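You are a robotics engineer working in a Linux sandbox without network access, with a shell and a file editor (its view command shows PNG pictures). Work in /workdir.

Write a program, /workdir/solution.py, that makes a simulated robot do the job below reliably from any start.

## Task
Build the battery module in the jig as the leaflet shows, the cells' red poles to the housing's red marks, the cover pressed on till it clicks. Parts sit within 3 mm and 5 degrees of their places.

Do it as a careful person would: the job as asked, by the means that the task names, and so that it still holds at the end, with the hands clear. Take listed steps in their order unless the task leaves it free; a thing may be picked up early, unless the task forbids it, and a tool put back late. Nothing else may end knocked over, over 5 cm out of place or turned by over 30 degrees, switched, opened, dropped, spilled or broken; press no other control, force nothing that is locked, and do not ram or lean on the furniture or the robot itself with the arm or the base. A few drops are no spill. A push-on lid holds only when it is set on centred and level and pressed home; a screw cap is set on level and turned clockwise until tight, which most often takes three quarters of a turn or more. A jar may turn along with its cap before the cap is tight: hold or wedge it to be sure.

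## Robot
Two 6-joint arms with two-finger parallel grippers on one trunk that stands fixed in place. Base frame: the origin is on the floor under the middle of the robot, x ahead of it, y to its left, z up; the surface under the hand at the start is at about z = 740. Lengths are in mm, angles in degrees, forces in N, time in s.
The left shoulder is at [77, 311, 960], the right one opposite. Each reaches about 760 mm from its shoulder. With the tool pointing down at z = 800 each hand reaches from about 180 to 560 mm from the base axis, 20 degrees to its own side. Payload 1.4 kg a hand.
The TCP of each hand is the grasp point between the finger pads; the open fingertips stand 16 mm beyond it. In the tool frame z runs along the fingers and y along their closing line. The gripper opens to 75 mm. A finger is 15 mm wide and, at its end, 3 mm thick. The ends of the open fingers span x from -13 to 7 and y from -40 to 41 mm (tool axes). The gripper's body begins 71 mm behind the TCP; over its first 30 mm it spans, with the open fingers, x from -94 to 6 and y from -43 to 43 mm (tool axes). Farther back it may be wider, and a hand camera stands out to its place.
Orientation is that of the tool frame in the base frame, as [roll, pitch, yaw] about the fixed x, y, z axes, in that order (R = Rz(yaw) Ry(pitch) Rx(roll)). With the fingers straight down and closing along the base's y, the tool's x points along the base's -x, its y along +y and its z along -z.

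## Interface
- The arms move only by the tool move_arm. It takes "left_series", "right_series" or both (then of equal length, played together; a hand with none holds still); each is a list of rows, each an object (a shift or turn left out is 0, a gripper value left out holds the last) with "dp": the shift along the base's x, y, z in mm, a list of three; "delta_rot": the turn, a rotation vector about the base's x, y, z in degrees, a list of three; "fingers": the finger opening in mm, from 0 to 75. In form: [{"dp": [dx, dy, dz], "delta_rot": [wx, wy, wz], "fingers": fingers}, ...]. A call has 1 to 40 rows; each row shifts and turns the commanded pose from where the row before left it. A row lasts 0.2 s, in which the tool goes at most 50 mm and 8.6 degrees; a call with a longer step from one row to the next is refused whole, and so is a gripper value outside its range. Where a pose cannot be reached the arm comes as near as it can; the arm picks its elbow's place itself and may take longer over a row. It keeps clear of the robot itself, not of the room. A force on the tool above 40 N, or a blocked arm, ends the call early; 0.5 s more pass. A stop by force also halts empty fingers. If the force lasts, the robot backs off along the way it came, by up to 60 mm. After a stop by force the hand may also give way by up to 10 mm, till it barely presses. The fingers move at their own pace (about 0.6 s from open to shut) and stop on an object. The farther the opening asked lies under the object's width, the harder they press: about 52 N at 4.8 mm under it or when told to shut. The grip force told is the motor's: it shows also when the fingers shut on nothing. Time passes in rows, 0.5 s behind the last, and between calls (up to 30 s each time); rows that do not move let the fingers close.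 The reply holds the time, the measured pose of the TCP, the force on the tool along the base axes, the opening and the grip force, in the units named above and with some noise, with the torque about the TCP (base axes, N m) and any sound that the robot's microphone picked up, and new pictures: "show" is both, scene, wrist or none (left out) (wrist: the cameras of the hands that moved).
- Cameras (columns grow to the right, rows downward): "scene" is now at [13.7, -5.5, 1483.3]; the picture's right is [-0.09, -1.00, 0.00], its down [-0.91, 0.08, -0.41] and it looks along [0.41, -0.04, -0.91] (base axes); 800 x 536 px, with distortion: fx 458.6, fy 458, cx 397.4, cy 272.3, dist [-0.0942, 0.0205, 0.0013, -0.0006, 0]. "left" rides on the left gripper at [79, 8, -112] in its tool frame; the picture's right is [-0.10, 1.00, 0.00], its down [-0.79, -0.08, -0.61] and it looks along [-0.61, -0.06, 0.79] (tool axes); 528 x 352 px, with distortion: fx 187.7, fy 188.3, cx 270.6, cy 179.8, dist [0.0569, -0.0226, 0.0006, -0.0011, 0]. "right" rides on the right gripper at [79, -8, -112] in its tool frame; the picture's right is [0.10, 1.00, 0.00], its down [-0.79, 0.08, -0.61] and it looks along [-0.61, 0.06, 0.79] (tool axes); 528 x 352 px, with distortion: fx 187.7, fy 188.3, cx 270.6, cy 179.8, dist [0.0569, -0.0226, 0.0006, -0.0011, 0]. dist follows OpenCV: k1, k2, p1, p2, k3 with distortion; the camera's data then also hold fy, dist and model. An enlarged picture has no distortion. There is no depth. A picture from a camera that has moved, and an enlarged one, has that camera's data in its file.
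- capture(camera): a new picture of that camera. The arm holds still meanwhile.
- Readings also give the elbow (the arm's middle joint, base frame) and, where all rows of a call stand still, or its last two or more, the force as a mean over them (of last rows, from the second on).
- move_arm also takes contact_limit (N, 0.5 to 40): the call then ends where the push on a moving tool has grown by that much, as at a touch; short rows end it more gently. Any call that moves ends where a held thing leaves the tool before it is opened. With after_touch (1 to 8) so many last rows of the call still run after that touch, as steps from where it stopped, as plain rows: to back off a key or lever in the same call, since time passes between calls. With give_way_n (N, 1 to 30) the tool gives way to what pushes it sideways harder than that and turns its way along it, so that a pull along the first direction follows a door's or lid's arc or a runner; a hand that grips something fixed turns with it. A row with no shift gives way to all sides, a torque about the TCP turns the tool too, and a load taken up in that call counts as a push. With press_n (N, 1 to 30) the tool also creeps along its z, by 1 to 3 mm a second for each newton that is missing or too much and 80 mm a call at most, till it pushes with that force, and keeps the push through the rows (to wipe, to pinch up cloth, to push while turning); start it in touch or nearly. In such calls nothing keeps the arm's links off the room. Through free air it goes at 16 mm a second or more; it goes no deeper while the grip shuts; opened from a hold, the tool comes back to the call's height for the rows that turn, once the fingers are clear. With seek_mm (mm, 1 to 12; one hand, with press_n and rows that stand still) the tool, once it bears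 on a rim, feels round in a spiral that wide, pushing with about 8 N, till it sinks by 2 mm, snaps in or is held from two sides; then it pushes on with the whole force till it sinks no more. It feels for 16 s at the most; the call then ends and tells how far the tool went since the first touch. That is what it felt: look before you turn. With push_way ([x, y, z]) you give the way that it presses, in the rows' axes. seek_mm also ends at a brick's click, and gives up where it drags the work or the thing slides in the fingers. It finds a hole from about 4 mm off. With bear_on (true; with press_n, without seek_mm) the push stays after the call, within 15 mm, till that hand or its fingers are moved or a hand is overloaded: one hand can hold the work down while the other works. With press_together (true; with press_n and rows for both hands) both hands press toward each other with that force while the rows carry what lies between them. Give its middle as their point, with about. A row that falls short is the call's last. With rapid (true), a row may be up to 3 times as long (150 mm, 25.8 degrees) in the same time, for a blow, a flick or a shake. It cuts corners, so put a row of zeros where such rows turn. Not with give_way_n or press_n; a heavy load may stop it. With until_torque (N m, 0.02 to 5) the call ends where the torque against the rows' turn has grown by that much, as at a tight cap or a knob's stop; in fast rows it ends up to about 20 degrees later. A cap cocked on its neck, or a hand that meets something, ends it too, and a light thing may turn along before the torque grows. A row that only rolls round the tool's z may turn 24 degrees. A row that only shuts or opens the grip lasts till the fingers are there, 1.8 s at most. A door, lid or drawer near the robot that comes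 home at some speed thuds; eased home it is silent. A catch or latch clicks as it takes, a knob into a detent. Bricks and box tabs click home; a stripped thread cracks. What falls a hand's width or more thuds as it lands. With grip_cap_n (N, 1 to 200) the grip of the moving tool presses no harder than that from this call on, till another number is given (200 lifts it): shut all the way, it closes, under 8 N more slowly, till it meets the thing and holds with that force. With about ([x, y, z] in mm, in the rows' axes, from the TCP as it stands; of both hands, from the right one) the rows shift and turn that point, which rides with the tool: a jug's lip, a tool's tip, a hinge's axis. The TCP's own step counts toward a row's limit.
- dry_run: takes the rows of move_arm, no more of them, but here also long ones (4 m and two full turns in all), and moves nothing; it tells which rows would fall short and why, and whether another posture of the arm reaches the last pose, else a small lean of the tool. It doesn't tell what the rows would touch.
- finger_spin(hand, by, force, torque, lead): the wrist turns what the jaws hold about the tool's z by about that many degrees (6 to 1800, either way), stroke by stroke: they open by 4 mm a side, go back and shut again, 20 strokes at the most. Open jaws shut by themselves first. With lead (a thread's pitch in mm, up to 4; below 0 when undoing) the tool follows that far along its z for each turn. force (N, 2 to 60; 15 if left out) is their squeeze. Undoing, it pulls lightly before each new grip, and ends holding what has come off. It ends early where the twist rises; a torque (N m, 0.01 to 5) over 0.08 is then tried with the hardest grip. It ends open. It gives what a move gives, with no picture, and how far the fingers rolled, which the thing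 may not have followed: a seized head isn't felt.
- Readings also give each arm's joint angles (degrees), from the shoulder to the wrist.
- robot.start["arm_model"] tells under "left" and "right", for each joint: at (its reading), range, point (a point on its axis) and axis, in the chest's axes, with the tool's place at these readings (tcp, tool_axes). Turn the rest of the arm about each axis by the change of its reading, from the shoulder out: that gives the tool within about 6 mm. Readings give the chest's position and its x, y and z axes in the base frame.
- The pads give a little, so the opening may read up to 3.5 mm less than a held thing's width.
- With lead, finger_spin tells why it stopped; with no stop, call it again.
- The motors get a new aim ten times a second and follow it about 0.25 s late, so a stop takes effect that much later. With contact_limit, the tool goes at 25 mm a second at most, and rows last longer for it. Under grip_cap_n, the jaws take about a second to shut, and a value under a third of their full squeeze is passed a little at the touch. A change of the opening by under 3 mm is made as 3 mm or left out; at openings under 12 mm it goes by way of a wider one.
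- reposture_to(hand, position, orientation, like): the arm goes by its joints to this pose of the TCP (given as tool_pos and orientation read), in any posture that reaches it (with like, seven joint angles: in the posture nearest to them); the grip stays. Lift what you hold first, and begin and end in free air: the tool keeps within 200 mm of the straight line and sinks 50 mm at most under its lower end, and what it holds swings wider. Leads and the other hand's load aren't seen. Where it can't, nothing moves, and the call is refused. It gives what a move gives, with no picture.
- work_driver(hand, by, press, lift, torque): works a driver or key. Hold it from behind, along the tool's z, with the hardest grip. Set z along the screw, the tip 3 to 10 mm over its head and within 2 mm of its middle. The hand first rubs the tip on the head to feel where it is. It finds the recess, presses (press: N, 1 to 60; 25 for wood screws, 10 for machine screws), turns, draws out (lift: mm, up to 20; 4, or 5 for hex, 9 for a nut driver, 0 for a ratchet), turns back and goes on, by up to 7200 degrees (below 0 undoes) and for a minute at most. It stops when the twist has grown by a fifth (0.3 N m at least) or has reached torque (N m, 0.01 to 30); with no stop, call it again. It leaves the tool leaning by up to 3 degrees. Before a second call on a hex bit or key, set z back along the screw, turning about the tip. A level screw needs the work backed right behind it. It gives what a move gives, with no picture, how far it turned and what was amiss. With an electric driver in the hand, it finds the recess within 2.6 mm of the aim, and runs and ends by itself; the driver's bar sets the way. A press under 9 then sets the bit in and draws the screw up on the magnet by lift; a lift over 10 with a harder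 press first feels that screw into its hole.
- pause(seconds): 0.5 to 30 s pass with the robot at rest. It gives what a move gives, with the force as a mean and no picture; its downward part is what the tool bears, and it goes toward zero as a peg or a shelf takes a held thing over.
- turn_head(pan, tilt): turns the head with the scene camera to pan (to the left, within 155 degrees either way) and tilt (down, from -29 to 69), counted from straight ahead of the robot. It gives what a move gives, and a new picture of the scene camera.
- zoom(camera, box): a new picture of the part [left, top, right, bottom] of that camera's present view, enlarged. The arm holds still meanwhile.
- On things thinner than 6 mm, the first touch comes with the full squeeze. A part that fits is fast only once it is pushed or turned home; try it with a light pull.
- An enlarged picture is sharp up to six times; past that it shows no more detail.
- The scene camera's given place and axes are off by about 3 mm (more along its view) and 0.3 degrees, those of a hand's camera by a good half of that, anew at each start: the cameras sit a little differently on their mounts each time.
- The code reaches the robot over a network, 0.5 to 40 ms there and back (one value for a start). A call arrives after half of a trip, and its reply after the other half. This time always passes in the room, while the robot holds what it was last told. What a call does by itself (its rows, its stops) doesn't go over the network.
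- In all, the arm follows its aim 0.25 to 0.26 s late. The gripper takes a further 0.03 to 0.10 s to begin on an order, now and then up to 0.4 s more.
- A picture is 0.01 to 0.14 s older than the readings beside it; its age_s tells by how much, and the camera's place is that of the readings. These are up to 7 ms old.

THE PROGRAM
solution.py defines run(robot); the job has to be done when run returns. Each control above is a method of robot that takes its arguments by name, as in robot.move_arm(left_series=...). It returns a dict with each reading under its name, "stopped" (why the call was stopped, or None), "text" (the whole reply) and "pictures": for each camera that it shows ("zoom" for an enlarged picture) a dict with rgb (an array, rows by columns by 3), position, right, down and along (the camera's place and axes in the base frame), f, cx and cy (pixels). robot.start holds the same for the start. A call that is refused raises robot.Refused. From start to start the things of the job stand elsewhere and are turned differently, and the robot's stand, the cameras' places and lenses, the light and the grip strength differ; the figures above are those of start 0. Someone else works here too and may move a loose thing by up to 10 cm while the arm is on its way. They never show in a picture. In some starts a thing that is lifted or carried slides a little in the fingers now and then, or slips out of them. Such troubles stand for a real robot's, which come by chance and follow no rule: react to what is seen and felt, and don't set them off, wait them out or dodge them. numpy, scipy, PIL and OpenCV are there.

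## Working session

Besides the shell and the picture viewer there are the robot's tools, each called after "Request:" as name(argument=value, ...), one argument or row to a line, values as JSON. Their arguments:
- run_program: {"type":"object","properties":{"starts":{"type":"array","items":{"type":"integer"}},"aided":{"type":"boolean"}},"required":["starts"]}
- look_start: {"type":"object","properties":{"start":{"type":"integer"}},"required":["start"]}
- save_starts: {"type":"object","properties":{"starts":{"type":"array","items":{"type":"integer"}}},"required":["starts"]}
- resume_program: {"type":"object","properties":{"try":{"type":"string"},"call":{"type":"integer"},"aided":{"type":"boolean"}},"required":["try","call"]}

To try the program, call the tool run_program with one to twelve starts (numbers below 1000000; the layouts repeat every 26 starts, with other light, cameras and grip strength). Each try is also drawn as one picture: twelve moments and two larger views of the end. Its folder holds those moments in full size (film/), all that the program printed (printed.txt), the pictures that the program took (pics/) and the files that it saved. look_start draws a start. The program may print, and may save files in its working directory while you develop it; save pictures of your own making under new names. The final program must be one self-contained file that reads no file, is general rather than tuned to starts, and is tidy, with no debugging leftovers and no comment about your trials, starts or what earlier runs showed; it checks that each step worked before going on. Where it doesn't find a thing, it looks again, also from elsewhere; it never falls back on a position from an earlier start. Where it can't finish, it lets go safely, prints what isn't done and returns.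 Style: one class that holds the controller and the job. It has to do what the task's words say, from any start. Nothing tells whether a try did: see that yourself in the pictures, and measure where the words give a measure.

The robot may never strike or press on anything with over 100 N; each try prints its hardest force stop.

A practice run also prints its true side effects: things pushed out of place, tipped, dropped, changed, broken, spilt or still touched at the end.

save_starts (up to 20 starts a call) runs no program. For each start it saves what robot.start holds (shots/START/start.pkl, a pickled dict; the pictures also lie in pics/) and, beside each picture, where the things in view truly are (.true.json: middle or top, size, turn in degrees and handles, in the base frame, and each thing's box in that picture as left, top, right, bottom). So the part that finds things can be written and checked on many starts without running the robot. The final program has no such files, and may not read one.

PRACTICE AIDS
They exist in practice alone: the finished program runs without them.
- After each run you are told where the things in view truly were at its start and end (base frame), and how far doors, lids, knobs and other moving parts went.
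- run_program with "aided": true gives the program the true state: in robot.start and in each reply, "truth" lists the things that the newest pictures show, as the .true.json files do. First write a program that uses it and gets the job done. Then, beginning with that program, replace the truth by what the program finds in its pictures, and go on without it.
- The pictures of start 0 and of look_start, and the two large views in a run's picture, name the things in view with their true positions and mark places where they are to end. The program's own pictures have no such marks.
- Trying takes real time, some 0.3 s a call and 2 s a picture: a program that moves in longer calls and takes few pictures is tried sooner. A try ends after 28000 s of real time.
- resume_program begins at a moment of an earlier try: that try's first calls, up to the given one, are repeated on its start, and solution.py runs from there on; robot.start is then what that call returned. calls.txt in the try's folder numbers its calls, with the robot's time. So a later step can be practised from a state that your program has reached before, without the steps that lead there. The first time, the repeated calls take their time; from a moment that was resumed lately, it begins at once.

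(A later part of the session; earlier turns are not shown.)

```bash
cd /workdir; cat src/c_vision.py
```

```text
# ------------------------------------------------------------------ fitting models to pictures

AMBIENT, LIGHT = 0.62, np.array([-0.18, 0.0, 0.36])


def vivid(rgb):
    """Colours with their hue stressed over their brightness, which shade changes."""
    return 2 * rgb - rgb.mean(-1, keepdims=True)


def view_of(picture, camera, distance):
    """An enlarged (undistorted) picture of things at some distance, with the body that stands for its camera."""
    rgb = cv2.GaussianBlur(picture["rgb"].astype(np.float32), (0, 0), 0.8)
    mat = widened(~widened(~colour_mask(rgb, "green"), 3), 25) | (camera.name == "scene")
    return Record(rgb=rgb, vivid=vivid(rgb), mat=mat, camera=camera, f=picture["f"], scale=picture["f"] / distance,
                  centre=np.array([picture["cx"], picture["cy"]]) - 0.5, size=np.array(rgb.shape[1::-1]), slopes={})


def camera_pose(picture):
    pose = np.eye(4)
    axes = np.array([picture["right"], picture["down"], picture["along"]], float).T
    pose[:3, :3] = Rotation.from_matrix(axes).as_matrix()
    pose[:3, 3] = picture["position"]
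    return pose


def to_camera(view, body):
    return inverse(world(view.camera)) @ world(body)


def project(view, points):
    return view.f * points[..., :2] / np.maximum(points[..., 2:], 1.0) + view.centre


def rays_through(view, pixels):
    return np.c_[(pixels - view.centre) / view.f, np.ones(len(pixels))]


def hit_solid(part, origin, rays):
    """Where rays enter a solid (inf where they miss it), and the surface's normal there."""
    slope = rays @ part.planes[:, :3].T + 1e-12
    crossing = -(part.planes[:, :3] @ origin + part.planes[:, 3]) / slope
    entries = np.where(slope < 0, crossing, -np.inf)
    enter, leave = entries.max(1), np.where(slope > 0, crossing, np.inf).min(1)
    normal = part.planes[entries.argmax(1), :3]
    for x, y, radius in part.holes:
        start, flat = origin[:2] - (x, y), rays[:, :2]
        a, b = (flat ** 2).sum(1) + 1e-12, flat @ start
        root = np.sqrt(np.maximum(b * b - a * (start @ start - radius ** 2), 0))
        inside = np.abs(enter * a + b) < root
        enter = np.where(inside, (root - b) / a, enter)
        normal[inside] = -UP
    return np.where((enter < leave) & (enter > 0), enter, np.inf), normal


def render(view, scene, pixels):
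    """The depth and the colour that the models give at these pixels; nan where it isn't known."""
    rays = rays_through(view, pixels)
    camera = world(view.camera)
    depth = np.full(len(rays), np.inf)
    on_mat = (unit(rays) @ camera[2, :3] < -0.2) & view.mat.T[tuple(np.clip(pixels, 0, view.size - 1).astype(int).T)]
    colour = np.where(on_mat[:, None], MAT, np.nan)
    u, v = pixels.T.copy()
    for body in scene:
        pose = to_camera(view, body)
        corners = project(view, apply(pose, body.model.points))
        low = np.minimum.reduceat(corners, body.model.first)
        high = np.maximum.reduceat(corners, body.model.first)
        origin, light = inverse(pose)[:3, 3], LIGHT @ world(body)[:3, :3]
        for k in np.flatnonzero((high > 0).all(1) & (low < view.size).all(1)):
            near = np.flatnonzero((u > low[k, 0]) & (u < high[k, 0]) & (v > low[k, 1]) & (v < high[k, 1]))
            if len(near):
                part = body.model.solids[k]
                distance, normal = hit_solid(part, origin, rays[near] @ pose[:3, :3])
                front = distance < depth[near]
                depth[near[front]] = distance[front]
                colour[near[front]] = np.outer(np.maximum(AMBIENT + normal[front] @ light, 0.5), part.colour)
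    return depth, colour


def edge_points(view, body, spacing):
    """Points spaced along a body's outlines and sharp creases: places, directions, edges, and which are outlines."""
    model, pose = body.model, to_camera(view, body)
    ends = model.points[model.edges]
    facing = np.einsum("nij,nj->ni", model.sides, inverse(pose)[:3, 3] - ends[:, 0]) > 0
    sharp = (model.sides[:, 0] * model.sides[:, 1]).sum(1) < 0.35
    pixels = project(view, apply(pose, ends))
    shown = (pixels.max(1) > 0).all(1) & (pixels.min(1) < view.size).all(1)
    chosen = np.flatnonzero(shown & ((facing.sum(1) == 1) | (facing.all(1) & sharp)))
    length = np.minimum(np.linalg.norm(pixels[chosen, 1] - pixels[chosen, 0], axis=1), 1500)
    reach = np.r_[0, np.cumsum(np.minimum(length, np.sqrt(60 * length)))]
    marks = np.arange(spacing / 2, reach[-1], spacing)
    index = np.searchsorted(reach, marks) - 1
    share = 0.06 + 0.88 * (marks - reach[index]) / (reach[index + 1] - reach[index])
    edge = chosen[index]
    along = ends[edge, 1] - ends[edge, 0]
    return ends[edge, 0] + share[:, None] * along, unit(along), edge, ~facing[edge].all(1)


def sample_edges(view, bodies, scene, spacing=5.0):
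    """The edge points of these bodies that ought to show, each with the colour step expected across it."""
    found = [edge_points(view, body, spacing) for body in bodies]
    local, along, edge, outline = (np.concatenate(column) for column in zip(*found))
    owner = np.repeat(np.arange(len(bodies)), [len(f[0]) for f in found])
    points = place_samples(view, bodies, owner, local)
    pixel = project(view, points)
    tangent = unit(project(view, place_samples(view, bodies, owner, local + 0.1 * along)) - pixel)
    normal = tangent[:, ::-1] * (1, -1)
    keep = np.flatnonzero((pixel > 4).all(1) & (pixel < view.size - 5).all(1) & (points[:, 2] > 20))
    probes = pixel[keep, None] + np.array([-2.0, -0.2, 0.2, 2.0])[:, None] * normal[keep, None]
    depth, colour = render(view, scene, probes.reshape(-1, 2))
    depth, colour = depth.reshape(-1, 4), vivid(colour).reshape(-1, 4, 3)
    own, wide = colour[:, 2] - colour[:, 1], colour[:, 3] - colour[:, 0]
    contrast = np.linalg.norm(wide, axis=1)
    good = ((depth[:, 1:3].max(1) > points[keep, 2] - 0.4) & (contrast > 14)
            & (np.linalg.norm(own - wide, axis=1) < 0.55 * contrast))
    keep = keep[good]
    _, group, count = np.unique(owner[keep] * 100000 + edge[keep], return_inverse=True, return_counts=True)
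    noise = np.hypot(0.35, 0.1 * view.f / points[keep, 2])
    clear = np.flatnonzero(outline[keep] & (contrast[good] > 45))
    clear = clear[np.unique(pixel[keep[clear]] // 4, axis=0, return_index=True)[1]]
    return Record(view=view, bodies=bodies, owner=owner[keep], local=local[keep], edge=edge[keep], pixel=pixel[keep],
                  normal=normal[keep], step=wide[good], noise=noise, clear=clear,
                  weight=np.minimum(1, 4 / count[group]) * np.minimum(1, contrast[good] / 60))


def place_samples(view, bodies, owner, local):
    poses = np.array([to_camera(view, body) for body in bodies])[owner]
    return np.einsum("nij,nj->ni", poses[:, :3, :3], local) + poses[:, :3, 3]


def match_edges(samples, reach):
    """Looks across each edge point for the three likeliest colour steps; sets their offsets in pixels."""
    samples.offsets = np.full((len(samples.pixel), 3), np.inf)
    if not len(samples.pixel):
        return
    steps = np.arange(-int(reach) - 2, int(reach) + 3)
    line = samples.pixel[:, None] + steps[:, None] * samples.normal[:, None]
    aside = samples.normal[:, None, ::-1] * (1, -1)
    profile = np.mean([cv2.remap(samples.view.vivid, (line + k * aside).astype(np.float32), None, cv2.INTER_LINEAR,
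                                 borderMode=cv2.BORDER_REPLICATE) for k in (-1.2, 0, 1.2)], axis=0)
    slope = (profile[:, 2:] - profile[:, :-2]) / 2
    rise = np.einsum("nkc,nc->nk", slope, unit(samples.step))
    before, here, after = rise[:, :-2], rise[:, 1:-1], rise[:, 2:]
    least = np.maximum(1.5, 0.04 * np.linalg.norm(samples.step, axis=1))[:, None]
    peak = (here > before) & (here >= after) & (here > least) & (here > 0.7 * np.linalg.norm(slope[:, 1:-1], axis=2))
    strength = np.where(peak, here, 0)
    peak &= strength > 0.45 * strength.max(1, keepdims=True)
    offset = steps[2:-2] + 0.5 * (after - before) / np.maximum(2 * here - before - after, 1e-6)
    samples.offsets = np.take_along_axis(np.where(peak, offset, np.inf), np.argsort(-strength, axis=1)[:, :3], 1)


def colour_slopes(view, scale, margin):
    """The directions in which the colour changes, in the picture made smaller by scale, with a blank margin."""
    if (scale, margin) not in view.slopes:
        small = cv2.resize(view.vivid, None, fx=1 / scale, fy=1 / scale, interpolation=cv2.INTER_AREA)
        small = cv2.GaussianBlur(small, (0, 0), 0.7)
        slope = np.concatenate([np.gradient(small, axis=1), np.gradient(small, axis=0)], axis=2)
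        slope /= np.sqrt((slope ** 2).sum(2, keepdims=True) + 64)
        view.slopes[scale, margin] = np.pad(slope, ((margin, margin), (margin, margin), (0, 0)))
    return view.slopes[scale, margin]


def best_shift(samples, reach, turns=(0,)):
    """Slides and turns all edge points over the picture; gives the best score and where they then lie."""
    if len(samples.pixel) < 10:
        return 0.0, samples.pixel
    extent = np.ptp(samples.pixel, axis=0).max()
    scale = max(1, round(min(reach / 12, extent / 45)))
    span = int(reach / scale) + 1
    margin = span + 30
    slope = colour_slopes(samples.view, scale, margin)
    some = slice(None, None, len(samples.pixel) // 300 + 1)
    weight = np.minimum(1, np.linalg.norm(samples.step[some], axis=1) / 60)
    middle, best = samples.pixel.mean(0), (0.0, samples.pixel)
    for turn in turns:
        spin = at(yaw=turn)[:2, :2].T
        pixel = (samples.pixel - middle) @ spin + middle
        wanted = (samples.normal[some] @ spin)[:, :, None] * unit(samples.step[some])[:, None]
        corner = np.round((pixel[some] + 0.5) / scale - 0.5).astype(int) + margin - span
        corner = np.clip(corner, 0, np.array(slope.shape[1::-1]) - 2 * span - 1)
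        score = np.zeros((2 * span + 1, 2 * span + 1), np.float32)
        for (u, v), want, share in zip(corner, wanted.reshape(-1, 6).astype(np.float32), weight / weight.sum()):
            score += share * np.maximum(slope[v:v + 2 * span + 1, u:u + 2 * span + 1] @ want, 0) ** 3
        if score.max() > best[0]:
            v, u = np.unravel_index(score.argmax(), score.shape)
            best = (float(score.max()), pixel + (np.array([u, v]) - span) * scale)
    return best


def misfit(samples):
    """Each edge point in the camera's frame, and how far off the nearest matched step lies, in pixels."""
    points = place_samples(samples.view, samples.bodies, samples.owner, samples.local)
    gaps = samples.offsets - ((project(samples.view, points) - samples.pixel) * samples.normal).sum(1)[:, None]
    return points, np.clip(gaps[np.arange(len(gaps)), np.abs(gaps).argmin(1)], -1e4, 1e4)


def sensitivity(samples, points, bodies):
    """How the edge points move across their edges when each body is shifted or turned in its own frame."""
    view = samples.view
    pull = np.c_[samples.normal, -(samples.normal * points[:, :2]).sum(1) / points[:, 2]] * view.f / points[:, 2:]
    columns = []
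    for body in bodies:
        sign = np.array([int(rides_on(b, body)) - int(rides_on(view.camera, body)) for b in samples.bodies])
        pose = to_camera(view, body)
        way = pull @ pose[:3, :3] * sign[samples.owner, None]
        columns += [way, np.radians(np.cross(apply(inverse(pose), points), way))]
    return np.hstack(columns)


def loose(body, shift, turn, mean=None):
    """Marks a body's pose as unknown: it lies about this far from mean (1 value, or 3 along the parent's axes)."""
    spread = np.r_[np.broadcast_to(shift, 3), np.broadcast_to(turn, 3)]
    scaled = np.kron(np.eye(2), body.pose[:3, :3]) / spread[:, None]
    return Record(body=body, mean=body.pose.copy() if mean is None else mean, firmness=scaled.T @ scaled)


def adjust(sample_sets, unknowns, slacks):
    """Robust Gauss-Newton steps on the unknown poses; a slack is the misfit in pixels still taken in."""
    for slack in slacks:
        matrix, vector = np.zeros((6 * len(unknowns),) * 2), np.zeros(6 * len(unknowns))
        for k, unknown in enumerate(unknowns):
            own = slice(6 * k, 6 * k + 6)
            matrix[own, own] = unknown.firmness
            vector[own] = unknown.firmness @ twist_of(inverse(unknown.body.pose) @ unknown.mean)
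        for samples in sample_sets:
            points, gap = misfit(samples)
            rows = sensitivity(samples, points, [u.body for u in unknowns])
            noise = np.hypot(samples.noise, slack / 3)
            weight = samples.weight * np.maximum(0, 1 - (gap / (3.5 * noise)) ** 2) ** 2 / noise ** 2
            matrix += rows.T @ (rows * weight[:, None])
            vector += rows.T @ (gap * weight)
        covariance = np.linalg.inv(matrix)
        for k, (unknown, step) in enumerate(zip(unknowns, (covariance @ vector).reshape(-1, 6))):
            unknown.body.pose = unknown.body.pose @ pose_of(step[:3], step[3:])
            unknown.covariance = covariance[6 * k:6 * k + 6, 6 * k:6 * k + 6]


def snap(view, bodies, scene, unknowns, reach, turns=(0,)):
    """Coarse fit: moves the unknown poses so that the bodies lie where they match the picture best."""
    samples = sample_edges(view, bodies, scene)
    score, pixel = best_shift(samples, reach, turns)
    samples.offsets = ((pixel - samples.pixel) * samples.normal).sum(1)[:, None]
    samples.weight = samples.weight * (reach / 3) ** 2
    adjust([samples], unknowns, [3 * reach] * 3)
    return score


def refine(views, bodies, scene, unknowns, reaches=(12, 6, 3)):
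    """Fine fit. Notes on each body, for each view, how many of its edge points ought to show and how many did."""
    for reach in reaches:
        sample_sets = [sample_edges(view, bodies, scene) for view in views]
        for samples in sample_sets:
            match_edges(samples, reach)
        adjust(sample_sets, unknowns, reach * np.array([1.2, 0.8, 0.5, 0.35]))
    counts = []
    for samples in sample_sets:
        found = samples.clear[(np.abs(misfit(samples)[1]) < 4 * samples.noise)[samples.clear]]
        counts.append([np.bincount(samples.owner[chosen], minlength=len(bodies)) for chosen in (samples.clear, found)])
    for body, count in zip(bodies, np.transpose(counts)):
        body.shown, body.found = count
    return sample_sets


def support(bodies, view=slice(None)):
    """The share of the bodies' edge points that the last fine fit found; a handful of points count for little."""
    return sum(body.found[view].sum() for body in bodies) / (4 + sum(body.shown[view].sum() for body in bodies))


def absent(bodies, least):
    """Whether a view of the last fine fit ought to show these bodies well, and shows less than this share."""
    return any(shown > 40 and support(bodies, k) < least for k, shown in enumerate(sum(body.shown for body in bodies)))


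def refit(views, bodies, scene, unknowns, judged, options, reach):
    """A fine fit. Where the judged bodies then match poorly, the last unknown is searched for within reach mm
    of each of these other poses. A farther pose has to match clearly better."""
    start, sought = [unknown.body.pose for unknown in unknowns], unknowns[-1]

    def begin_at(poses, mean):
        for unknown, pose in zip(unknowns, poses):
            unknown.body.pose = pose
        sought.mean = mean

    def outcome(score):
        return score, [unknown.body.pose for unknown in unknowns], sought.mean

    refine(views, bodies, scene, unknowns, (12, 6, 4))
    outcomes, guesses = [outcome(support(judged))], []
    if outcomes[0][0] < 0.75 and sum(body.shown[0] for body in judged) > 20:
        for option in options:
            begin_at(start[:-1] + [option], option)
            guesses.append(outcome(snap(views[0], judged, scene, [sought], reach * views[0].scale, (-4, 0, 4))))
    for _, poses, mean in sorted(guesses, key=lambda guess: -guess[0])[:3]:
        begin_at(poses, mean)
        refine(views, bodies, scene, unknowns, (20, 12, 6, 4) if reach > 10 else (12, 6, 4))
        far = np.linalg.norm(difference(sought.body.pose, start[-1])) / reach
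        chance = 5 / (1 + sum(body.shown.sum() for body in judged))
        outcomes.append(outcome(support(judged) - chance - min(0.2, 0.04 + 0.06 * far)))
        if support(judged) > 0.75:
            break
    begin_at(*max(outcomes, key=lambda option: option[0])[1:])
    refine(views, bodies, scene, unknowns, (3,))


# ------------------------------------------------------------------ finding things on the bench

def colour_mask(rgb, name):
    """Where a picture has this kind of colour."""
    r, g, b = np.moveaxis(rgb, -1, 0)
    neutral = (r > 0.72 * g - 4) & (r < 1.35 * g + 4) & (b > 0.6 * g) & (b < 1.35 * g + 4)
    return {"blue": (b > 1.5 * r + 10) & (b > 1.15 * g),
            "green": (g > 1.3 * r + 10) & (g > 1.1 * b),
            "red": (r > 1.5 * g + 10) & (r > 1.5 * b),
            "yellow": (r > 0.75 * g) & (g > 0.7 * r) & (g > 1.8 * b + 20),
            "pale": neutral & (g > 110),
            "slate": neutral & (g > 50) & (g < 115),
            "black": neutral & (g < 55)}[name]


def widened(mask, width):
    return cv2.dilate(mask.astype(np.uint8), np.ones((int(width) | 1,) * 2, np.uint8)) > 0


def levelled(view):
    """A view's picture, scaled so that the mat has its usual brightness."""
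    mat = view.rgb[colour_mask(view.rgb, "green"), 1]
    return view.rgb * (130 / np.median(mat) if len(mat) else 1)


def seeds(view, things, limbs, colour, width):
    """Pixels amid patches of a colour, about width mm wide, that known things or the robot's limbs don't explain."""
    rgb, size = levelled(view)[::2, ::2], width * view.scale
    green = ~widened(~colour_mask(rgb, "green"), 3)
    if not green.any():
        return []
    mat = cv2.fillConvexPoly(np.zeros(green.shape, np.uint8), cv2.convexHull(np.argwhere(green)[:, ::-1]), 1)
    mask = colour_mask(rgb, colour) & ~widened(mat == 0, 5)
    if colour in ("pale", "slate", "black"):
        mask &= ~widened(~widened(green, 62 * view.scale), 62 * view.scale)
    pixels, known, hidden = 2.0 * np.c_[columns, rows], np.zeros_like(mask), np.zeros_like(mask)
    known[rows, columns] = colour_mask(render(view, things, pixels)[1], colour)
    hidden[rows, columns] = np.isfinite(render(view, limbs, pixels)[0])
    mask &= ~widened(known, 3) & ~widened(hidden, 21)
    density = cv2.GaussianBlur(mask.astype(np.float32), (0, 0), size / 6)
    found = []
    while density.max() > 0.2 and len(found) < 16:
        row, column = np.unravel_index(density.argmax(), density.shape)
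        found.append((2.0 * column, 2.0 * row))
        cv2.circle(density, (int(column), int(row)), int(0.4 * size) + 2, 0, -1)
    return found


def middle_of(body):
    points = body.model.points
    return apply(world(body), (points.min(0) + points.max(0)) / 2)


def corners_of(body):
    return apply(world(body), body.model.points)


def clearance(points, bodies, enough=15.0):
    """About how far these points keep from the bodies, up to enough."""
    gap = enough
    for body in bodies:
        local, corners = apply(inverse(world(body)), points), body.model.points
        local = local[((local > corners.min(0) - gap) & (local < corners.max(0) + gap)).all(1)]
        if len(local):
            gap = min(gap, *((local @ part.planes[:, :3].T + part.planes[:, 3]).max(1).min()
                             for part in body.model.solids))
    return gap


def set_down(body, eye, height):
    """Slides a body along the line of sight from eye till it rests at this height."""
    sight = middle_of(body) - eye
    body.pose = at(*sight * (height - corners_of(body)[:, 2].min()) / sight[2]) @ body.pose


def settle(body, eye, bearers):
    """Slides a body along the line of sight from eye onto the first surface that would bear it."""
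    for height in BENCH_Z + np.array([87, 15, 8, 0]):
        set_down(body, eye, height)
        footing = ring(*middle_of(body)[:2], 5, height - 4.5, 8)
        if clearance(footing, bearers) < 0:
            return


def point_at(view, pixel, height):
    """Where the line of sight through a pixel comes down to this height."""
    camera = world(view.camera)
    ray = camera[:3, :3] @ rays_through(view, np.array([pixel]))[0]
    return camera[:3, 3] + ray * (height - camera[2, 3]) / min(ray[2], -0.1)


def alike(seen, expected):
    """Where colours are the same but for some light or shade."""
    ratio = np.log((seen + 20) / (expected + 20))
    light = ratio.mean(1)
    return (np.abs(light) < 0.45) & (np.linalg.norm(ratio - light[:, None], axis=1) < 0.3)


def resemblance(view, body, scene):
    """The share of a body's area that shows its colours, leaving out where its background would look the same."""
    corners = project(view, apply(to_camera(view, body), body.model.points))
    grid = np.stack(np.meshgrid(*np.linspace(corners.min(0), corners.max(0), 40).T), axis=2).astype(np.float32)
    seen = cv2.remap(levelled(view), grid, None, cv2.INTER_NEAREST, borderValue=(np.nan,) * 3).reshape(-1, 3)
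    (depth, colour), (far, behind) = (render(view, bodies, grid.reshape(-1, 2)) for bodies in ([body], scene))
    own, matches = (depth < far) & np.isfinite(colour[:, 0]), alike(seen, colour)
    hits = (own & matches & ~alike(seen, behind)).sum()
    return hits / (hits + (own & ~matches).sum() + 20)


def fit_near(view, name, spot, turns, scene, bearers):
    """The best fit of a thing that covers a spot in the picture, starting from each of the given orientations."""
    eye, reach = world(view.camera)[:3, 3], view.scale * (8 + 0.3 * np.ptp(MODELS[name].points, axis=0).max())
    tries = []
    for turn in turns:
        body = body_of(name, MODELS[name], turn)
        body.pose = at(*spot - middle_of(body)) @ body.pose
        set_down(body, eye, BENCH_Z + 16 * bool(bearers))
        tries.append((best_shift(sample_edges(view, [body], scene + [body]), reach)[0], body))
    best = [body for _, body in sorted(tries, key=lambda t: -t[0])[:4 + len(turns) // 24]]
    for body in best:
        snap(view, [body], scene + [body], [loose(body, (50, 50, 0.1), (0.1, 0.1, 5))], reach, (-5, 0, 5))
        for reaches in ((16, 9), (6, 3)):
            settle(body, eye, bearers)
            refine([view], [body], scene + [body], [resting(body, 9, 15)], reaches)
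        body.score = support([body]) * resemblance(view, body, scene)
    return max(best, key=lambda body: body.score)


def resting(body, shift, turn, height=0.1):
    """Marks as unknown the pose of a thing that rests on something. One that has fallen over may lie askew."""
    if upright(body.pose):
        return loose(body, (shift, shift, height), (0.02, 0.02, turn), at(*body.pose[:3, 3], yaw_of(body.pose)))
    return loose(body, (shift, shift, height), (0.4 * turn, 0.4 * turn, turn))
```

```bash
cd /workdir; cat src/d_arm.py src/e_plan.py
```

```text
# ---------------------------------------------------------------------------- the arms' geometry

SHOULDER = np.array([60.0, -300.0, 960.0])  # of the right arm; the left arm is its mirror image
SHOULDER_OUT, UPPER_ARM, FOREARM, WRIST = 20.0, 264.0, 252.24, 74.0
WRIST_TO_TOOL = np.array([44.2, 0.0, 166.2])
FINGER_TIP = 15.0
SIDES = ("left", "right")
LEANS, LEAN_COST = sorted({*np.arange(0, 8, 0.5), *range(-30, 62, 2)}, key=abs), 0.15


def mirrored(side, pose):
    flip = np.diag([1.0, -1.0, 1.0, 1.0])
    return pose if side == "right" else flip @ pose @ flip


def joints_of(side, pose):
    """The joint angles that put the tool at a pose; the elbow's is zero when the arm is stretched."""
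    pose = mirrored(side, pose)
    x, z = pose[:3, 0], pose[:3, 2]
    wrist = apply(pose, -WRIST_TO_TOOL) - SHOULDER
    out = unit(wrist * (1, 1, 0))
    pitch = np.arctan2(z @ out, z[2]) % (2 * np.pi)
    far, high = wrist @ out - SHOULDER_OUT - WRIST * np.sin(pitch), wrist[2] - WRIST * np.cos(pitch)
    elbow = np.arccos(np.clip((far ** 2 + high ** 2 - UPPER_ARM ** 2 - FOREARM ** 2) / (2 * UPPER_ARM * FOREARM), -1, 1))
    shoulder = np.arctan2(far, high) - np.arctan2(FOREARM * np.sin(elbow), UPPER_ARM + FOREARM * np.cos(elbow))
    unrolled = out * np.cos(pitch) - UP * np.sin(pitch)
    return np.degrees([np.arctan2(out[1], out[0]), shoulder, elbow, pitch - shoulder - elbow,
                       np.arcsin(z @ np.cross(UP, out)), np.arctan2(np.cross(unrolled, x) @ z, unrolled @ x)])


def links_at(side, joints):
    """The poses of the upper arm, the forearm, the wrist and the tool."""
    swing, shoulder, elbow, bend, aside, roll = joints
    end, links = at(*SHOULDER, swing) @ at(x=SHOULDER_OUT), []
    for angle, length in ((shoulder, UPPER_ARM), (elbow, FOREARM), (bend, WRIST)):
        links.append(end @ pose_of(turn=(0, angle, 0)))
        end = links[-1] @ at(z=length)
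    links.append(end @ pose_of(turn=(-aside, 0, 0)) @ at(yaw=roll) @ at(*WRIST_TO_TOOL))
    return [mirrored(side, link) for link in links]


def tool_at(side, joints):
    return links_at(side, joints)[-1]


def likeness(a, b, width):
    return np.exp(-0.5 * ((a[..., None, :] - b) ** 2).sum(-1) / width ** 2)


def reading_error(arm, read):
    """The shift and the turn from a tool pose as read to the true one, going by what the pictures have shown."""
    if not arm.sightings:
        return np.zeros(6)
    joints = joints_of(arm.side, read)
    postures, errors = (np.array(column) for column in zip(*arm.sightings))
    smooth, latest = likeness(np.array([joints, postures[-1]]), postures, 120) @ arm.weights
    return smooth + likeness(joints, postures[-1:], 30) * (errors[-1] - latest)


def note_sighting(arm):
    """Records where the tool was seen to be at the present readings."""
    joints = joints_of(arm.side, arm.read)
    others = [s for s in arm.sightings if np.linalg.norm(s[0] - joints) > 6]
    arm.sightings = others + [(joints, difference(arm.tool.pose, arm.read))]
    postures, errors = (np.array(column) for column in zip(*arm.sightings))
    arm.weights = np.linalg.solve(likeness(postures, postures, 120) + 0.03 * np.eye(len(postures)), errors)


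def true_pose(arm, read):
    return moved(read, reading_error(arm, read))


def reading_for(arm, pose):
    """The pose that is read when the tool truly has this one."""
    read = pose
    for _ in range(3):
        read = moved(pose, -reading_error(arm, read))
    return read


def joints_at(arm, read):
    """The joint angles that go with a pose as read, but for the elbow's true one where that is nearer to its end."""
    joints = joints_of(arm.side, read)
    joints[2] = min(joints[2], joints_of(arm.side, true_pose(arm, read))[2] + 4)
    return joints


def joint_margins(arm, read, ease=0):
    """How far each joint is from the ends of the range in which the arm moves well.
    Ease asks for that much more bend in the elbow, which makes for steadier steps."""
    low, high = np.array([-70, -60, 18 + ease, -71, -80, -113]), np.array([85, 100, 145, 99, 80, 113])
    joints = joints_at(arm, read)
    return np.minimum(joints - low, high - joints)


def reach_margin(arm, pose):
    return joint_margins(arm, reading_for(arm, pose)).min()


def outward(arm, pose):
    return unit((pose[:3, 3] - mirrored(arm.side, at(*SHOULDER))[:3, 3]) * (1, 1, 0))


def foot_of(arm):
    """The held part's underside or else the fingertips, in the tool's frame."""
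    return arm.held.pose[:3, 3] if arm.held else FINGER_TIP * UP


def leaned(arm, read, ease=0):
    """A pose as read, leaned about the tool's foot as little as the arm needs to reach it."""
    axis, pivot = np.cross(outward(arm, read), UP), at(*foot_of(arm))
    least, best = np.inf, read
    for angle in LEANS:
        if LEAN_COST * abs(angle) > least:
            break
        option = moved(read @ pivot, np.r_[0, 0, 0, angle * axis]) @ inverse(pivot)
        cost = LEAN_COST * abs(angle) - np.minimum(joint_margins(arm, option, ease), 0)[1:4].sum()
        if cost < least:
            least, best = cost, option
    return best


def within_reach(arm, pose, ease=0):
    """The same for a true pose."""
    option = true_pose(arm, leaned(arm, reading_for(arm, pose), ease))
    return at(*apply(pose, foot_of(arm)) - apply(option, foot_of(arm))) @ option


def aim_for(arm, pose):
    return leaned(arm, reading_for(arm, within_reach(arm, pose)))


def unhurried(arm, start, end):
    """Splits a row up where the arm is nearly stretched, since the hand sways there if the elbow turns fast."""
    elbows = [joints_at(arm, read)[2] for read in (start, end)]
    return between(start, end, int(np.ptp(elbows) / (0.3 + max(min(elbows), 15) ** 2 / 600)) + 1)


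def between(start, end, count):
    """So many evenly spaced poses from start, which is left out, to end."""
    step = difference(end, start)
    return [moved(start, step * (k + 1) / count) for k in range(count)]


def line(start, end, pace):
    """Poses from start to end, at most pace mm or 7 degrees apart."""
    step = difference(end, start)
    return between(start, end, int(max(np.linalg.norm(step[:3]) / pace, np.linalg.norm(step[3:]) / 7)) + 1)


def rows_through(poses):
    steps = [difference(goal, pose) for pose, goal in zip(poses, poses[1:])]
    return [{"dp": step[:3].tolist(), "delta_rot": step[3:].tolist()} for step in steps]


def raised(pose, height):
    return at(z=height) @ pose


def surface_points(name, spacing=5.0):
    """Points along all edges of a model."""
    ends = MODELS[name].points[MODELS[name].edges]
    return np.vstack([np.linspace(a, b, int(np.linalg.norm(b - a) / spacing) + 2) for a, b in ends])


FINGER_POINTS, PALM_POINTS = surface_points("finger +"), surface_points("palm", 15.0)


def finger_points(opening):
    finger = FINGER_POINTS + (0, opening / 2, 0)
    return np.vstack([finger, finger * (1, -1, 1)])
# ------------------------------------------------------------------------------ the leaflet's steps

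def grip_of(side, tips, yaw, tilt, width, leans=False):
    """A way to hold a part: the hand, the tool's pose in the part's frame, the width between the fingers,
    and whether the tool may lean over to reach it."""
    return Record(side=side, pose=tool_pose(tips, yaw, tilt) @ at(z=-FINGER_TIP), width=width, leans=leans)


def centred(in_hand, grip):
    """A part's pose in the hand once the closing fingers have squared it up and centred it between them."""
    across = in_hand[:3, :3] @ grip.pose[:3, 1]
    touch = apply(in_hand @ grip.pose, (0, 0, FINGER_TIP - 5))
    squaring = Rotation.align_vectors([(0, 1, 0)], [across])[0].as_rotvec(degrees=True)
    return pose_of(touch * (1, 0, 1), squaring) @ at(*-touch) @ in_hand


def kind_of(count, colour, patch, period=360, spare=16, top=None, pinches=()):
    """A kind of thing: how many there are, the colour and the width of the patch by which it is spotted,
    the turn after which it looks the same, how much wider the fingers open round it, and where to press on it.
    A pinch is the closing line, the width and the fingertips' place of the grips that shift it or stand it up."""
    grips, rests = [], {}
    for across, width, tips in pinches:
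        turn = pose_of(turn=90 * np.cross(Y, across))
        for side, flip, tilt in product(SIDES, (0, 180), range(-180, 180, 15)):
            grips.append(grip_of(side, (0, 0, 0), flip, tilt, width, width < 5))
            grips[-1].pose = at(*tips) @ turn @ grips[-1].pose
        if across != Z:
            rests[across] = [pose_of(turn=np.multiply(across, angle)) for angle in (90, -90)]
    return Record(count=count, colour=colour, patch=patch, period=period, spare=spare, top=top,
                  grips=grips, rests=sum(rests.values(), []))


X, Y, Z = (1, 0, 0), (0, 1, 0), (0, 0, 1)
KINDS = {
    "full jig": kind_of(1, "yellow", 25),
    "cell": kind_of(4, "blue", 40, spare=20, top=(0, 0, 71.8), pinches=[(Y, 22, (0, 0, 44)), (X, 54, (0, 0, 44))]),
    "tray": kind_of(1, "slate", 180, 180),
    "full rack": kind_of(1, "pale", 100, 180),
    "cover": kind_of(1, "pale", 80, spare=22, top=(4, 0, 74), pinches=[(Y, 46, (4, 0, 68))]),
    "frame": kind_of(1, "pale", 60, 180, spare=14, top=(0, 0, 2.9),
                     pinches=[(X, 56, (0, 0, 6)), (X, 3, (-26.5, 0, 5)), (X, 3, (26.5, 0, 5))]),
    "bar": kind_of(3, "red", 20, 180, top=(0, 0, 18), pinches=[(Y, 11, (0, 0, 10)), (Y, 41, (0, 0, 4))]),
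    "red pillar": kind_of(1, "red", 18, 15, top=(0, 0, 33.6), pinches=[(Y, 13.6, (0, 0, 18))]),
    "black pillar": kind_of(1, "black", 18, 15, top=(0, 0, 33.6), pinches=[(Y, 13.6, (0, 0, 18))]),
    "board": kind_of(1, "pale", 18, top=(0, 12, 13.4), pinches=[(Y, 22, (0, 16, 8))]),
    "separator": kind_of(3, "pale", 40, 180, top=(0, 0, 57.8),
                         pinches=[(X, 53.6, (0, 0, 42)), (X, 53.6, (0, 0, 14)),
                                  (Z, 57.8, (-14, 0, 29)), (Z, 57.8, (14, 0, 29))]),
}


def step_of(label, name, place, grips, gate, on=(), entry=((0, 0, 25),), release=10, slack=1.0,
            guided=None, drop=0, leeway=0):
    """A part's place in the jig's frame, and how it gets there. The close fit begins gate mm above the place.
    It fits onto the parts of the steps named in on. Entry lists way points, counted from the gate.
    The fingers let go by opening release mm wider than the part, and slack is how well it must be lined up.
    A part that jams under the height guided is let go and pressed home; one with a drop slides that far by itself.
    Leeway is how far above its place the part may come to bear."""
    return Record(label=label, name=name, place=place, grips=grips, gate=gate, on=on, entry=entry, release=release,
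                  slack=slack, guided=guided or max(gate / 4, 3), drop=drop, leeway=leeway)


def cell_step(number, grip_y, tilt):
    y, turn = CELL_YS[number - 1], 0 if number % 2 else 180
    aside = {1: -7, 2: -5, 3: 0, 4: 7}[number]
    grip = grip_of("right", apply(at(yaw=turn), (0, grip_y, 57)), 90 + turn, tilt, 54)
    return step_of(f"cell {number}", "cell", at(0, y, 4, turn), [grip], 40, guided=27,
                   entry=((-75, aside, 14), (-62, aside, 14), (-35, aside, 14), (0, 0.6 * aside, 14)))


def cells(*numbers):
    return [f"cell {number}" for number in numbers]


STEPS = [cell_step(1, 1.5, 36), cell_step(4, 5, 10), cell_step(2, 2.5, 26), cell_step(3, 2, 20)]
STEPS += [step_of(f"separator {k}", "separator", at(0, (2 - k) * PITCH, 16), [grip_of("left", (0, 0, 47), 0, 42, 3.6)],
                  60, cells(k, k + 1), release=5, slack=0.9, guided=24, drop=21) for k in (1, 2, 3)]
STEPS += [step_of("frame", "frame", at(z=76), [grip_of("right", (-26.5, 0, 5), 90, 15, 3, True)],
                  26, cells(1, 2, 3, 4)),
          step_of("board", "board", at(z=79), [grip_of("right", (2, 16, 6.5), 0, 32, 22)], 8, ["frame"], ((0, 0, 35),))]
STEPS += [step_of(f"bar {k}", "bar", at(x, (2 - k) * PITCH, 79), [grip_of("right", (2, 0, 9), 0, 30, 11)],
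                  10, cells(k, k + 1), ((0, 0, 35),), release=3) for k, x in ((1, POLE_X), (3, POLE_X), (2, -POLE_X))]
STEPS += [step_of(name, name, at(-POLE_X, CELL_YS[k - 1], 79), [grip_of("right", (0, 2, 18), 90, tilt, 13.6)],
                  10, cells(k), ((0, 0, 35),)) for name, k, tilt in (("red pillar", 1, 36), ("black pillar", 4, 10))]
STEPS += [step_of("cover", "cover", at(z=44), [grip_of("right", (7, 0, 67), 0, tilt, 46) for tilt in range(35, 71, 5)],
                  68, leeway=6)]
```

```bash
cd /workdir; sed -n 1,380p src/f_job.py
```

```text
# ------------------------------------------------------------------------------------ the job

class Setback(Exception):
    """A step didn't go as planned; it may be tried again."""


class ModuleBuilder:
    PARK = tool_pose((240, -470, 920), -10, 10)
    LOOKOUT = tool_pose((500, -230, 910), 25, 10)
    HEAD_TILT = 52
    CLEAR_Z = BENCH_Z + 135
    ATTEMPTS = 6
    TRIES = ((0, 0, 8), (0, 0, 10), (0.8, 0.6, 12), (-0.8, -0.6, 14), (0.8, -0.6, 16), (-0.8, 0.6, 18), (0, 0, 28))
    SPOTS = ((-150, 0), (-150, 45), (-150, -45), (-190, 20), (-190, -40), (-150, -95), (-200, 80), (-200, -100))

    def __init__(self, robot):
        self.robot = robot
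        self.reply = robot.start
        self.lenses = dict(robot.start["pictures"])
        self.things = []
        self.fixtures = {}
        self.placed = {}
        self.housing = None
        self.clicked = False
        self.used_grips = []
        self.arms = {side: self.new_arm(side) for side in SIDES}
        self.take_readings(robot.start)
        for arm in self.arms.values():
            arm.aim = arm.read
            arm.camera.pose = inverse(arm.read) @ camera_pose(self.lenses[arm.side])

    @staticmethod
    def new_arm(side):
        tool = body_of("tool")
        hand = [body_of(name, MODELS[name], parent=tool) for name in ("finger +", "finger -", "palm")]
        return Record(side=side, tool=tool, hand=hand, links=[body_of("link", MODELS["link"]) for _ in range(2)],
                      camera=body_of(side, parent=tool), held=None, sightings=[], parked=False)

    # ---- moving

    def take_readings(self, reply):
        self.reply = reply
        self.clicked |= bool(re.search(r"heard:.*(snap|click)", reply.get("text", "")))
        for side, arm in self.arms.items():
            turn = Rotation.from_euler("xyz", reply[side + "_orientation"], degrees=True)
            arm.read = pose_of(reply[side + "_tool_pos"], turn.as_rotvec(degrees=True))
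            arm.opening, arm.force = reply[side + "_width"], np.array(reply[side + "_ft_force"])
            arm.tool.pose = true_pose(arm, arm.read)
            arm.hand[0].pose, arm.hand[1].pose = at(y=arm.opening / 2), at(y=-arm.opening / 2)
            for link, pose in zip(arm.links, links_at(side, joints_of(side, arm.read))):
                link.pose = pose

    def send(self, arm, aims, fingers=None):
        """Takes the arm's command through these poses, one to a row."""
        arm.parked = False
        for first in range(0, len(aims), 40):
            poses = [arm.aim] + aims[first:first + 40]
            rows = rows_through(poses)
            if fingers is not None:
                rows[0]["fingers"] = float(np.clip(fingers, 0, 75))
            self.take_readings(self.robot.move_arm(**{arm.side + "_series": rows}))
            stop = self.reply["stopped"] or ""
            short = "out of reach" in self.reply["text"]
            arm.aim = arm.read if stop or short else poses[-1]
            if arm.held and (arm.opening < max(1, arm.grip.width - 5) or "left the tool" in stop):
                raise Setback(f"the {self.unload(arm).name} slipped out of the fingers")
            if stop or (short and np.abs(difference(aims[-1], arm.read)).max() > 15):
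                raise Setback(f"the {arm.side} arm {stop or 'fell short'}")

    @staticmethod
    def unload(arm):
        part, arm.held = arm.held, None
        attach(part, None)
        return part

    def follow(self, arm, aims, pace, fingers=None):
        """Takes the arm's command through these poses, by at most pace mm to a row."""
        rows = [arm.aim]
        for aim in aims:
            for pose in line(rows[-1], aim, pace):
                rows += unhurried(arm, rows[-1], pose)
        self.send(arm, rows[1:], fingers)

    def glide(self, arm, pose, pace=8.0, fingers=None):
        """Moves the tool in a straight line."""
        self.follow(arm, [aim_for(arm, p) for p in line(arm.tool.pose, pose, 25)], pace, fingers)

    def set_fingers(self, arm, opening):
        self.send(arm, [arm.aim] * 2, opening)

    @staticmethod
    def strain(arm):
        """How much farther than in free air the tool is from its command: a measure of how hard it is pushed."""
        return difference(arm.read, arm.aim)

    @staticmethod
    def touching(arm):
        """Whether the tool is pushed up by more than the joints' friction accounts for."""
        return arm.force[2] > 4

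    def check_free(self, arm):
        """Makes sure that the tool, which ought to be in free air, doesn't bear on anything."""
        strain = self.strain(arm)[:3]
        if np.linalg.norm(strain) > 8 and unit(strain) @ arm.force > 10:
            self.follow(arm, [arm.read], 8)
            raise Setback(f"the {arm.side} hand met something")

    def note_lag(self, arm, share=1.0):
        """Takes what the tool lags behind its command, in free air, as the zero of the strain."""
        arm.aim = moved(arm.aim, share * self.strain(arm))

    def nudge(self, arm, step, pivot=None):
        """Shifts the command, and turns it about a point."""
        lever = at(*(np.zeros(3) if pivot is None else pivot - arm.tool.pose[:3, 3]) + arm.aim[:3, 3])
        self.follow(arm, [leaned(arm, lever @ pose_of(step[:3], step[3:]) @ inverse(lever) @ arm.aim)], 3)

    def route(self, arm, goal):
        """The commands that lead up, across above everything on the bench and short of the leaflet, and down."""
        start = arm.tool.pose
        load = apply(arm.held.pose, arm.held.model.points) if arm.held else np.zeros((0, 3))
        bulk = np.vstack([finger_points(75), PALM_POINTS, load])
        first, last = (within_reach(arm, raised(p, max(0, self.CLEAR_Z - apply(p, bulk)[:, 2].min())), 8)
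                       for p in (start, goal))
        back = self.housing.pose[0, 3] + 50 if self.housing else np.inf
        corners = np.array([first[:3, 3], first[:3, 3], last[:3, 3], last[:3, 3]])
        if abs(first[1, 3] - last[1, 3]) > 110:
            corners[1:3, 0] = np.minimum(corners[1:3, 0], back)
        gone = np.r_[0, np.cumsum(np.linalg.norm(np.diff(corners, axis=0), axis=1) + 1e-3)]
        postures = joints_of(arm.side, first), joints_of(arm.side, last)
        count = int(max(gone[-1] / 25, np.abs(postures[1] - postures[0]).max() / 6)) + 2
        across = [tool_at(arm.side, joints) for joints in np.linspace(*postures, count)]
        for pose, far in zip(across, np.linspace(0, gone[-1], count)):
            pose[:3, 3] = [np.interp(far, gone, column) for column in corners.T]
        return [aim_for(arm, pose) for pose in line(start, first, 20) + across[1:] + line(last, goal, 20)]

    def travel(self, arm, goal, fingers=None):
        self.follow(arm, self.route(arm, goal), 35, fingers)
        self.check_free(arm)
        self.note_lag(arm)

    def park(self, *arms):
        for arm in arms:
            if not arm.parked:
                self.travel(arm, mirrored(arm.side, self.PARK), 75)
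                arm.parked = True

    # ---- looking

    def limbs(self):
        return [body for arm in self.arms.values() for body in arm.hand + arm.links]

    def scene(self):
        return self.things + self.limbs()

    def standing(self):
        return [body for body in self.things if all(body is not arm.held for arm in self.arms.values())]

    def loose_parts(self):
        return [body for body in self.standing() if body.name not in self.fixtures and not rides_on(body, self.housing)]

    def near(self, point, distance):
        return [body for body in self.standing() if np.linalg.norm(corners_of(body) - point, axis=1).min() < distance]

    def head(self):
        return body_of("scene", pose=camera_pose(self.lenses["scene"]))

    def zoom(self, camera, point, radius):
        """An enlarged picture that reaches radius mm to either side of a point."""
        lens = self.lenses[camera.name]
        size = np.array(lens["rgb"].shape[1::-1])
        seen = apply(inverse(world(camera)), point)
        depth = max(seen[2], 40)
        flat = np.clip(seen[:2] / depth, -1.3, 1.3)
        bulge = 1 + lens["dist"][0] * (flat @ flat) + lens["dist"][1] * (flat @ flat) ** 2
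        half = size * min(0.5, radius / depth * lens["f"] / size[0])
        middle = np.clip(flat * bulge * lens["f"] + (lens["cx"], lens["cy"]), half, size - half)
        reply = self.robot.zoom(camera=camera.name, box=np.r_[middle - half, middle + half].tolist())
        return view_of(reply["pictures"]["zoom"], camera, depth)

    def look(self, arm, point, doubt, target=None, from_head=False):
        """Finds where the tool truly is, which may be doubt mm off, by the things round a point.
        The target, or the part in the hand, is found anew as well. Gives the things that it went by."""
        views = [self.zoom(arm.camera, point, 85 + 4 * doubt)]
        unknowns = [loose(arm.tool, doubt / 2, doubt / 4)]
        if from_head:
            views.append(self.zoom(self.head(), point, 125))
            unknowns.append(loose(views[1].camera, 2, 0.2))
        bodies = self.locate(arm, views[0], self.near(point, 130 + 4 * doubt), unknowns[0], doubt)
        if not bodies and doubt < 16:
            return self.look(arm, point, doubt + 9, target, from_head)
        part = arm.held or target
        others = [body for body in bodies if body is not part]
        unknowns += [self.play_of(body) for body in others if body.name not in self.fixtures]
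        if part:
            unknown, options = self.slides(arm, doubt) if arm.held else self.shifts(part, doubt)
            refit(views, others + [part], self.scene(), unknowns + [unknown], [part], options, 2 + 0.4 * doubt)
        elif others:
            refine(views, others, self.scene(), unknowns)
        if bodies and not (target and absent([target], 0.3)):
            note_sighting(arm)
        return bodies

    def locate(self, arm, view, bodies, unknown, doubt):
        """Finds the tool by the bodies in its camera's view. Gives them, or none if they aren't recognised."""
        if not bodies:
            return []
        expected = arm.tool.pose
        options = [at(*shift * (8 + doubt)) @ expected for shift in np.r_[[(0, 0, 0)], np.eye(3), -np.eye(3)]]
        refit([view], bodies, self.scene(), [unknown], bodies, options, 3 + 1.4 * doubt)
        if support(bodies) > 0.4:
            return bodies
        arm.tool.pose = unknown.mean = expected
        return []

    @staticmethod
    def slides(arm, doubt):
        """The held part as an unknown, and the poses to which it may have slid in the fingers."""
        pose, give = centred(arm.held.pose, arm.grip), doubt / 6
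        down = -arm.tool.pose[2, :3] * (1, 0, 1)
        options = [at(*far * down) @ pose for far in range(-4, 25, 4)]
        return loose(arm.held, (give, 0.5, give), (0.8, give, 0.8), pose), options

    def shifts(self, part, doubt):
        """A standing part as an unknown, and the poses that it may have instead: higher, or nearer to the head."""
        sight = world(self.head())[:3, 3] - middle_of(part)
        shifts = [UP * z for z in range(0, 26, 5)] + [sight / sight[2] * z for z in (-15, -7, 7, 15)]
        return resting(part, 0.3 * doubt, 0.4 * doubt, 0.15 * doubt), [at(*shift) @ part.pose for shift in shifts]

    def play_of(self, body):
        """How far a thing that stands by may turn out to be from where it was last seen."""
        if body is self.housing:
            return loose(body, (0.15, 0.15, 0.01), (0.01, 0.01, 0.1))
        if body.parent is self.housing:
            mean = moved(body.pose, 0.15 * difference(body.place, body.pose))
            return loose(body, (0.2, 0.2, 0.02), (0.3 if body.name == "cell" else 0.05, 0.05, 0.2), mean)
        if body.parent:
            return loose(body, (0.7, 0.1, 0.02), (0.7, 0.02, 0.05))
        return loose(body, (0.5, 0.5, 0.05), (0.05, 0.05, 0.7))

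    # ---- finding the things

    def get_ready(self):
        """Clears the head's view, and finds how each hand's camera sits on its mount from the fingers that it sees."""
        self.park(*self.arms.values())
        self.take_readings(self.robot.turn_head(pan=0, tilt=self.HEAD_TILT))
        self.lenses["scene"] = self.reply["pictures"]["scene"]
        for arm in self.arms.values():
            view = self.zoom(arm.camera, arm.tool.pose[:3, 3], 95)
            refine([view], arm.hand[:2], arm.hand[:2], [loose(arm.camera, 1.5, 0.1)])

    def take_stock(self):
        """Makes sure of where the loose parts are, and searches for all that is missing."""
        self.park(*self.arms.values())
        for body in self.loose_parts():
            if not upright(world(body)) or self.confirm(self.head(), body) < 0.5:
                self.things.remove(body)
        fits = []
        for views in self.outlooks():
            for name in filter(self.missing, KINDS):
                fits += self.search(name, views)
            if not any(map(self.missing, KINDS)):
                break
        for body in sorted(fits, key=lambda fit: -fit.score):
            self.admit(body, 0.4)

    def missing(self, name):
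        return sum(body.name == name for body in self.things) < KINDS[name].count

    def outlooks(self):
        """Sets of pictures of the bench: from the head, and then from each hand."""
        for x in (520, 280):
            yield [self.zoom(self.head(), (x, y, BENCH_Z), 360) for y in (230, -230)]
        for arm in self.arms.values():
            pose = mirrored(arm.side, self.LOOKOUT)
            self.travel(arm, pose)
            points = [np.array([x, y * pose[1, 3], BENCH_Z]) for x, y in ((580, 0.2), (620, 1.2))]
            self.look(arm, points[0], 20)
            yield [self.zoom(arm.camera, point, 200) for point in points]
            self.park(arm)

    def search(self, name, views):
        """Takes a close look at each patch of the right colour, till all of a kind are found. Gives the fits."""
        kind, fits = KINDS[name], []
        for view in views:
            for pixel in seeds(view, self.things, self.limbs(), kind.colour, kind.patch):
                known = [body for body in self.things if body.name == name]
                if self.missing(name) and np.isinf(render(view, known, np.array([pixel]))[0][0]):
                    fits.append(self.examine(name, view.camera, point_at(view, pixel, BENCH_Z + 20)))
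                    self.admit(fits[-1], 0.55 if upright(fits[-1].pose) else 0.75)
        for body in sorted(fits, key=lambda fit: -fit.score):
            self.admit(body, 0.55 if not upright(body.pose) else 0.4 if kind.grips else 0.3)
        return fits

    def examine(self, name, camera, spot):
        """The best fit of a thing at a spot: standing or, if that matches poorly, fallen over."""
        kind = KINDS[name]
        view = self.zoom(camera, spot, 100 + 0.5 * np.ptp(MODELS[name].points, axis=0).max())
        around_it = self.scene(), [*self.fixtures.values(), *self.placed.values()]
        fits = [fit_near(view, name, spot, [at(yaw=wrap(yaw, kind.period)) for yaw in range(0, kind.period, 15)],
                         *around_it)]
        if kind.rests and fits[0].score < 0.65:
            rests = kind.rests + [pose_of(turn=(180, 0, 0))]
            fits.append(fit_near(view, name, spot, [at(yaw=yaw) @ rest for yaw in range(0, 360, 15) for rest in rests],
                                 *around_it))
        body = max(fits, key=lambda fit: fit.score)
        if body.score > 0.2:
            self.confirm(camera, body)
        return body

    def confirm(self, camera, body):
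        """Takes a close look at a thing that stands on its own; tells how well it matches."""
        view, scene = self.zoom(camera, middle_of(body), 150), [other for other in self.scene() if other is not body]
        unknowns = [loose(body, (2, 0.3, 0.1), (2, 0.1, 0.2)) if body.parent else resting(body, 5, 8)]
        refit([view], [body], scene + [body], unknowns, [body], [body.pose, body.pose @ at(yaw=2)], 6)
        body.score = support([body]) * resemblance(view, body, scene)
        return support([body])

    def admit(self, body, least):
        """Takes a fit for a thing on the bench if it matches this well and nothing else stands there."""
        taken = clearance(middle_of(body)[None], self.things) < 0 or any(
            np.linalg.norm(middle_of(body) - middle_of(other)) < 10 for other in self.things)
        if taken or body.score < least or not self.missing(body.name):
            return
        if not KINDS[body.name].grips:
            self.fixtures[body.name] = body
            for part in self.loose_parts():
                if not part.parent:
                    settle(part, world(self.head())[:3, 3], self.fixtures.values())
        self.things.append(body)
        if body.name == "full jig":
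            body.model = MODELS["jig"]
            self.housing = body_of("housing", MODELS["housing"], body.pose)
            self.things.append(self.housing)
        if body.name == "full rack":
            body.model = MODELS["rack"]
            self.things += [body_of("separator", MODELS["separator"], slot, body) for slot in RACK_SLOTS]

    # ---- planning

    def grip_merit(self, part, pose, grip):
        """How much room, in the joints and round the hand, a grip on a part with this pose leaves; below 0, none."""
        arm, tool = self.arms[grip.side], pose @ grip.pose
        if tool[2, 2] > -0.3 or abs(tool[2, 1]) > 0.6:
            return -np.inf
        if grip.leans:
            tool = within_reach(arm, tool, 10)
        margin = min(reach_margin(arm, tool), 15)
        if margin < 0:
            return margin
        fingers, palm = apply(tool, finger_points(grip.width + KINDS[part.name].spare)), apply(tool, PALM_POINTS)
        fixtures = self.fixtures.values()
        others = [body for body in self.things if body is not part and body not in fixtures]
        under_fingers = min(fingers[:, 2].min() - BENCH_Z, clearance(fingers, fixtures))
        room = min(1.5 * (clearance(np.vstack([fingers, palm]), others) - 2), 4 * (under_fingers + 3),
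                   min(palm[:, 2].min() - BENCH_Z, clearance(palm, fixtures, 25)) - 8)
        awkward = 0.02 * abs(joints_of(arm.side, tool)[4]) + 2 * abs(tool[2, 0] + 0.35)
        return min(margin, reach_margin(arm, raised(tool, 25)) + 3, room) * (1 - awkward / 15)

    def meets_body(self, pose, grip):
        """Whether the arm would come close to the robot's own body on its way to a grip on a part with this pose."""
        arm = self.arms[grip.side]
        aims = self.route(arm, at(x=-12) @ pose @ grip.pose)
        rows = rows_through([arm.aim] + aims[::-1 - len(aims) // 40][::-1])
        return "robot's body" in self.robot.dry_run(**{arm.side + "_series": rows})["text"]

    def step_grip(self, part, pose, step):
        """The merit of the best grip with which the part can go to its step's place, and that grip."""
        if not upright(pose):
            return -np.inf, None
        period = KINDS[part.name].period
        grips = [Record(**dict(vars(grip), pose=at(yaw=turn) @ grip.pose), turn=turn)
                 for grip in step.grips for turn in range(0, 360, period)]
        return max(((self.grip_merit(part, pose, grip), grip) for grip in grips), key=lambda option: option[0])

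    def bench_spots(self, part, turns):
        """Poses with these orientations in which a part rests in front of the jig, where it has the most room."""
        corners = np.vstack([corners_of(body)[:, :2] for body in self.things if body is not part])
        shapes = [apply(turn, part.model.points) for turn in turns]
        room = 30 + max((np.ptp(shape[:, :2], axis=0).max() / 2 for shape in shapes), default=0)
        points = [apply(self.housing.pose, (x, y, 0))[:2] for x, y in self.SPOTS]
```

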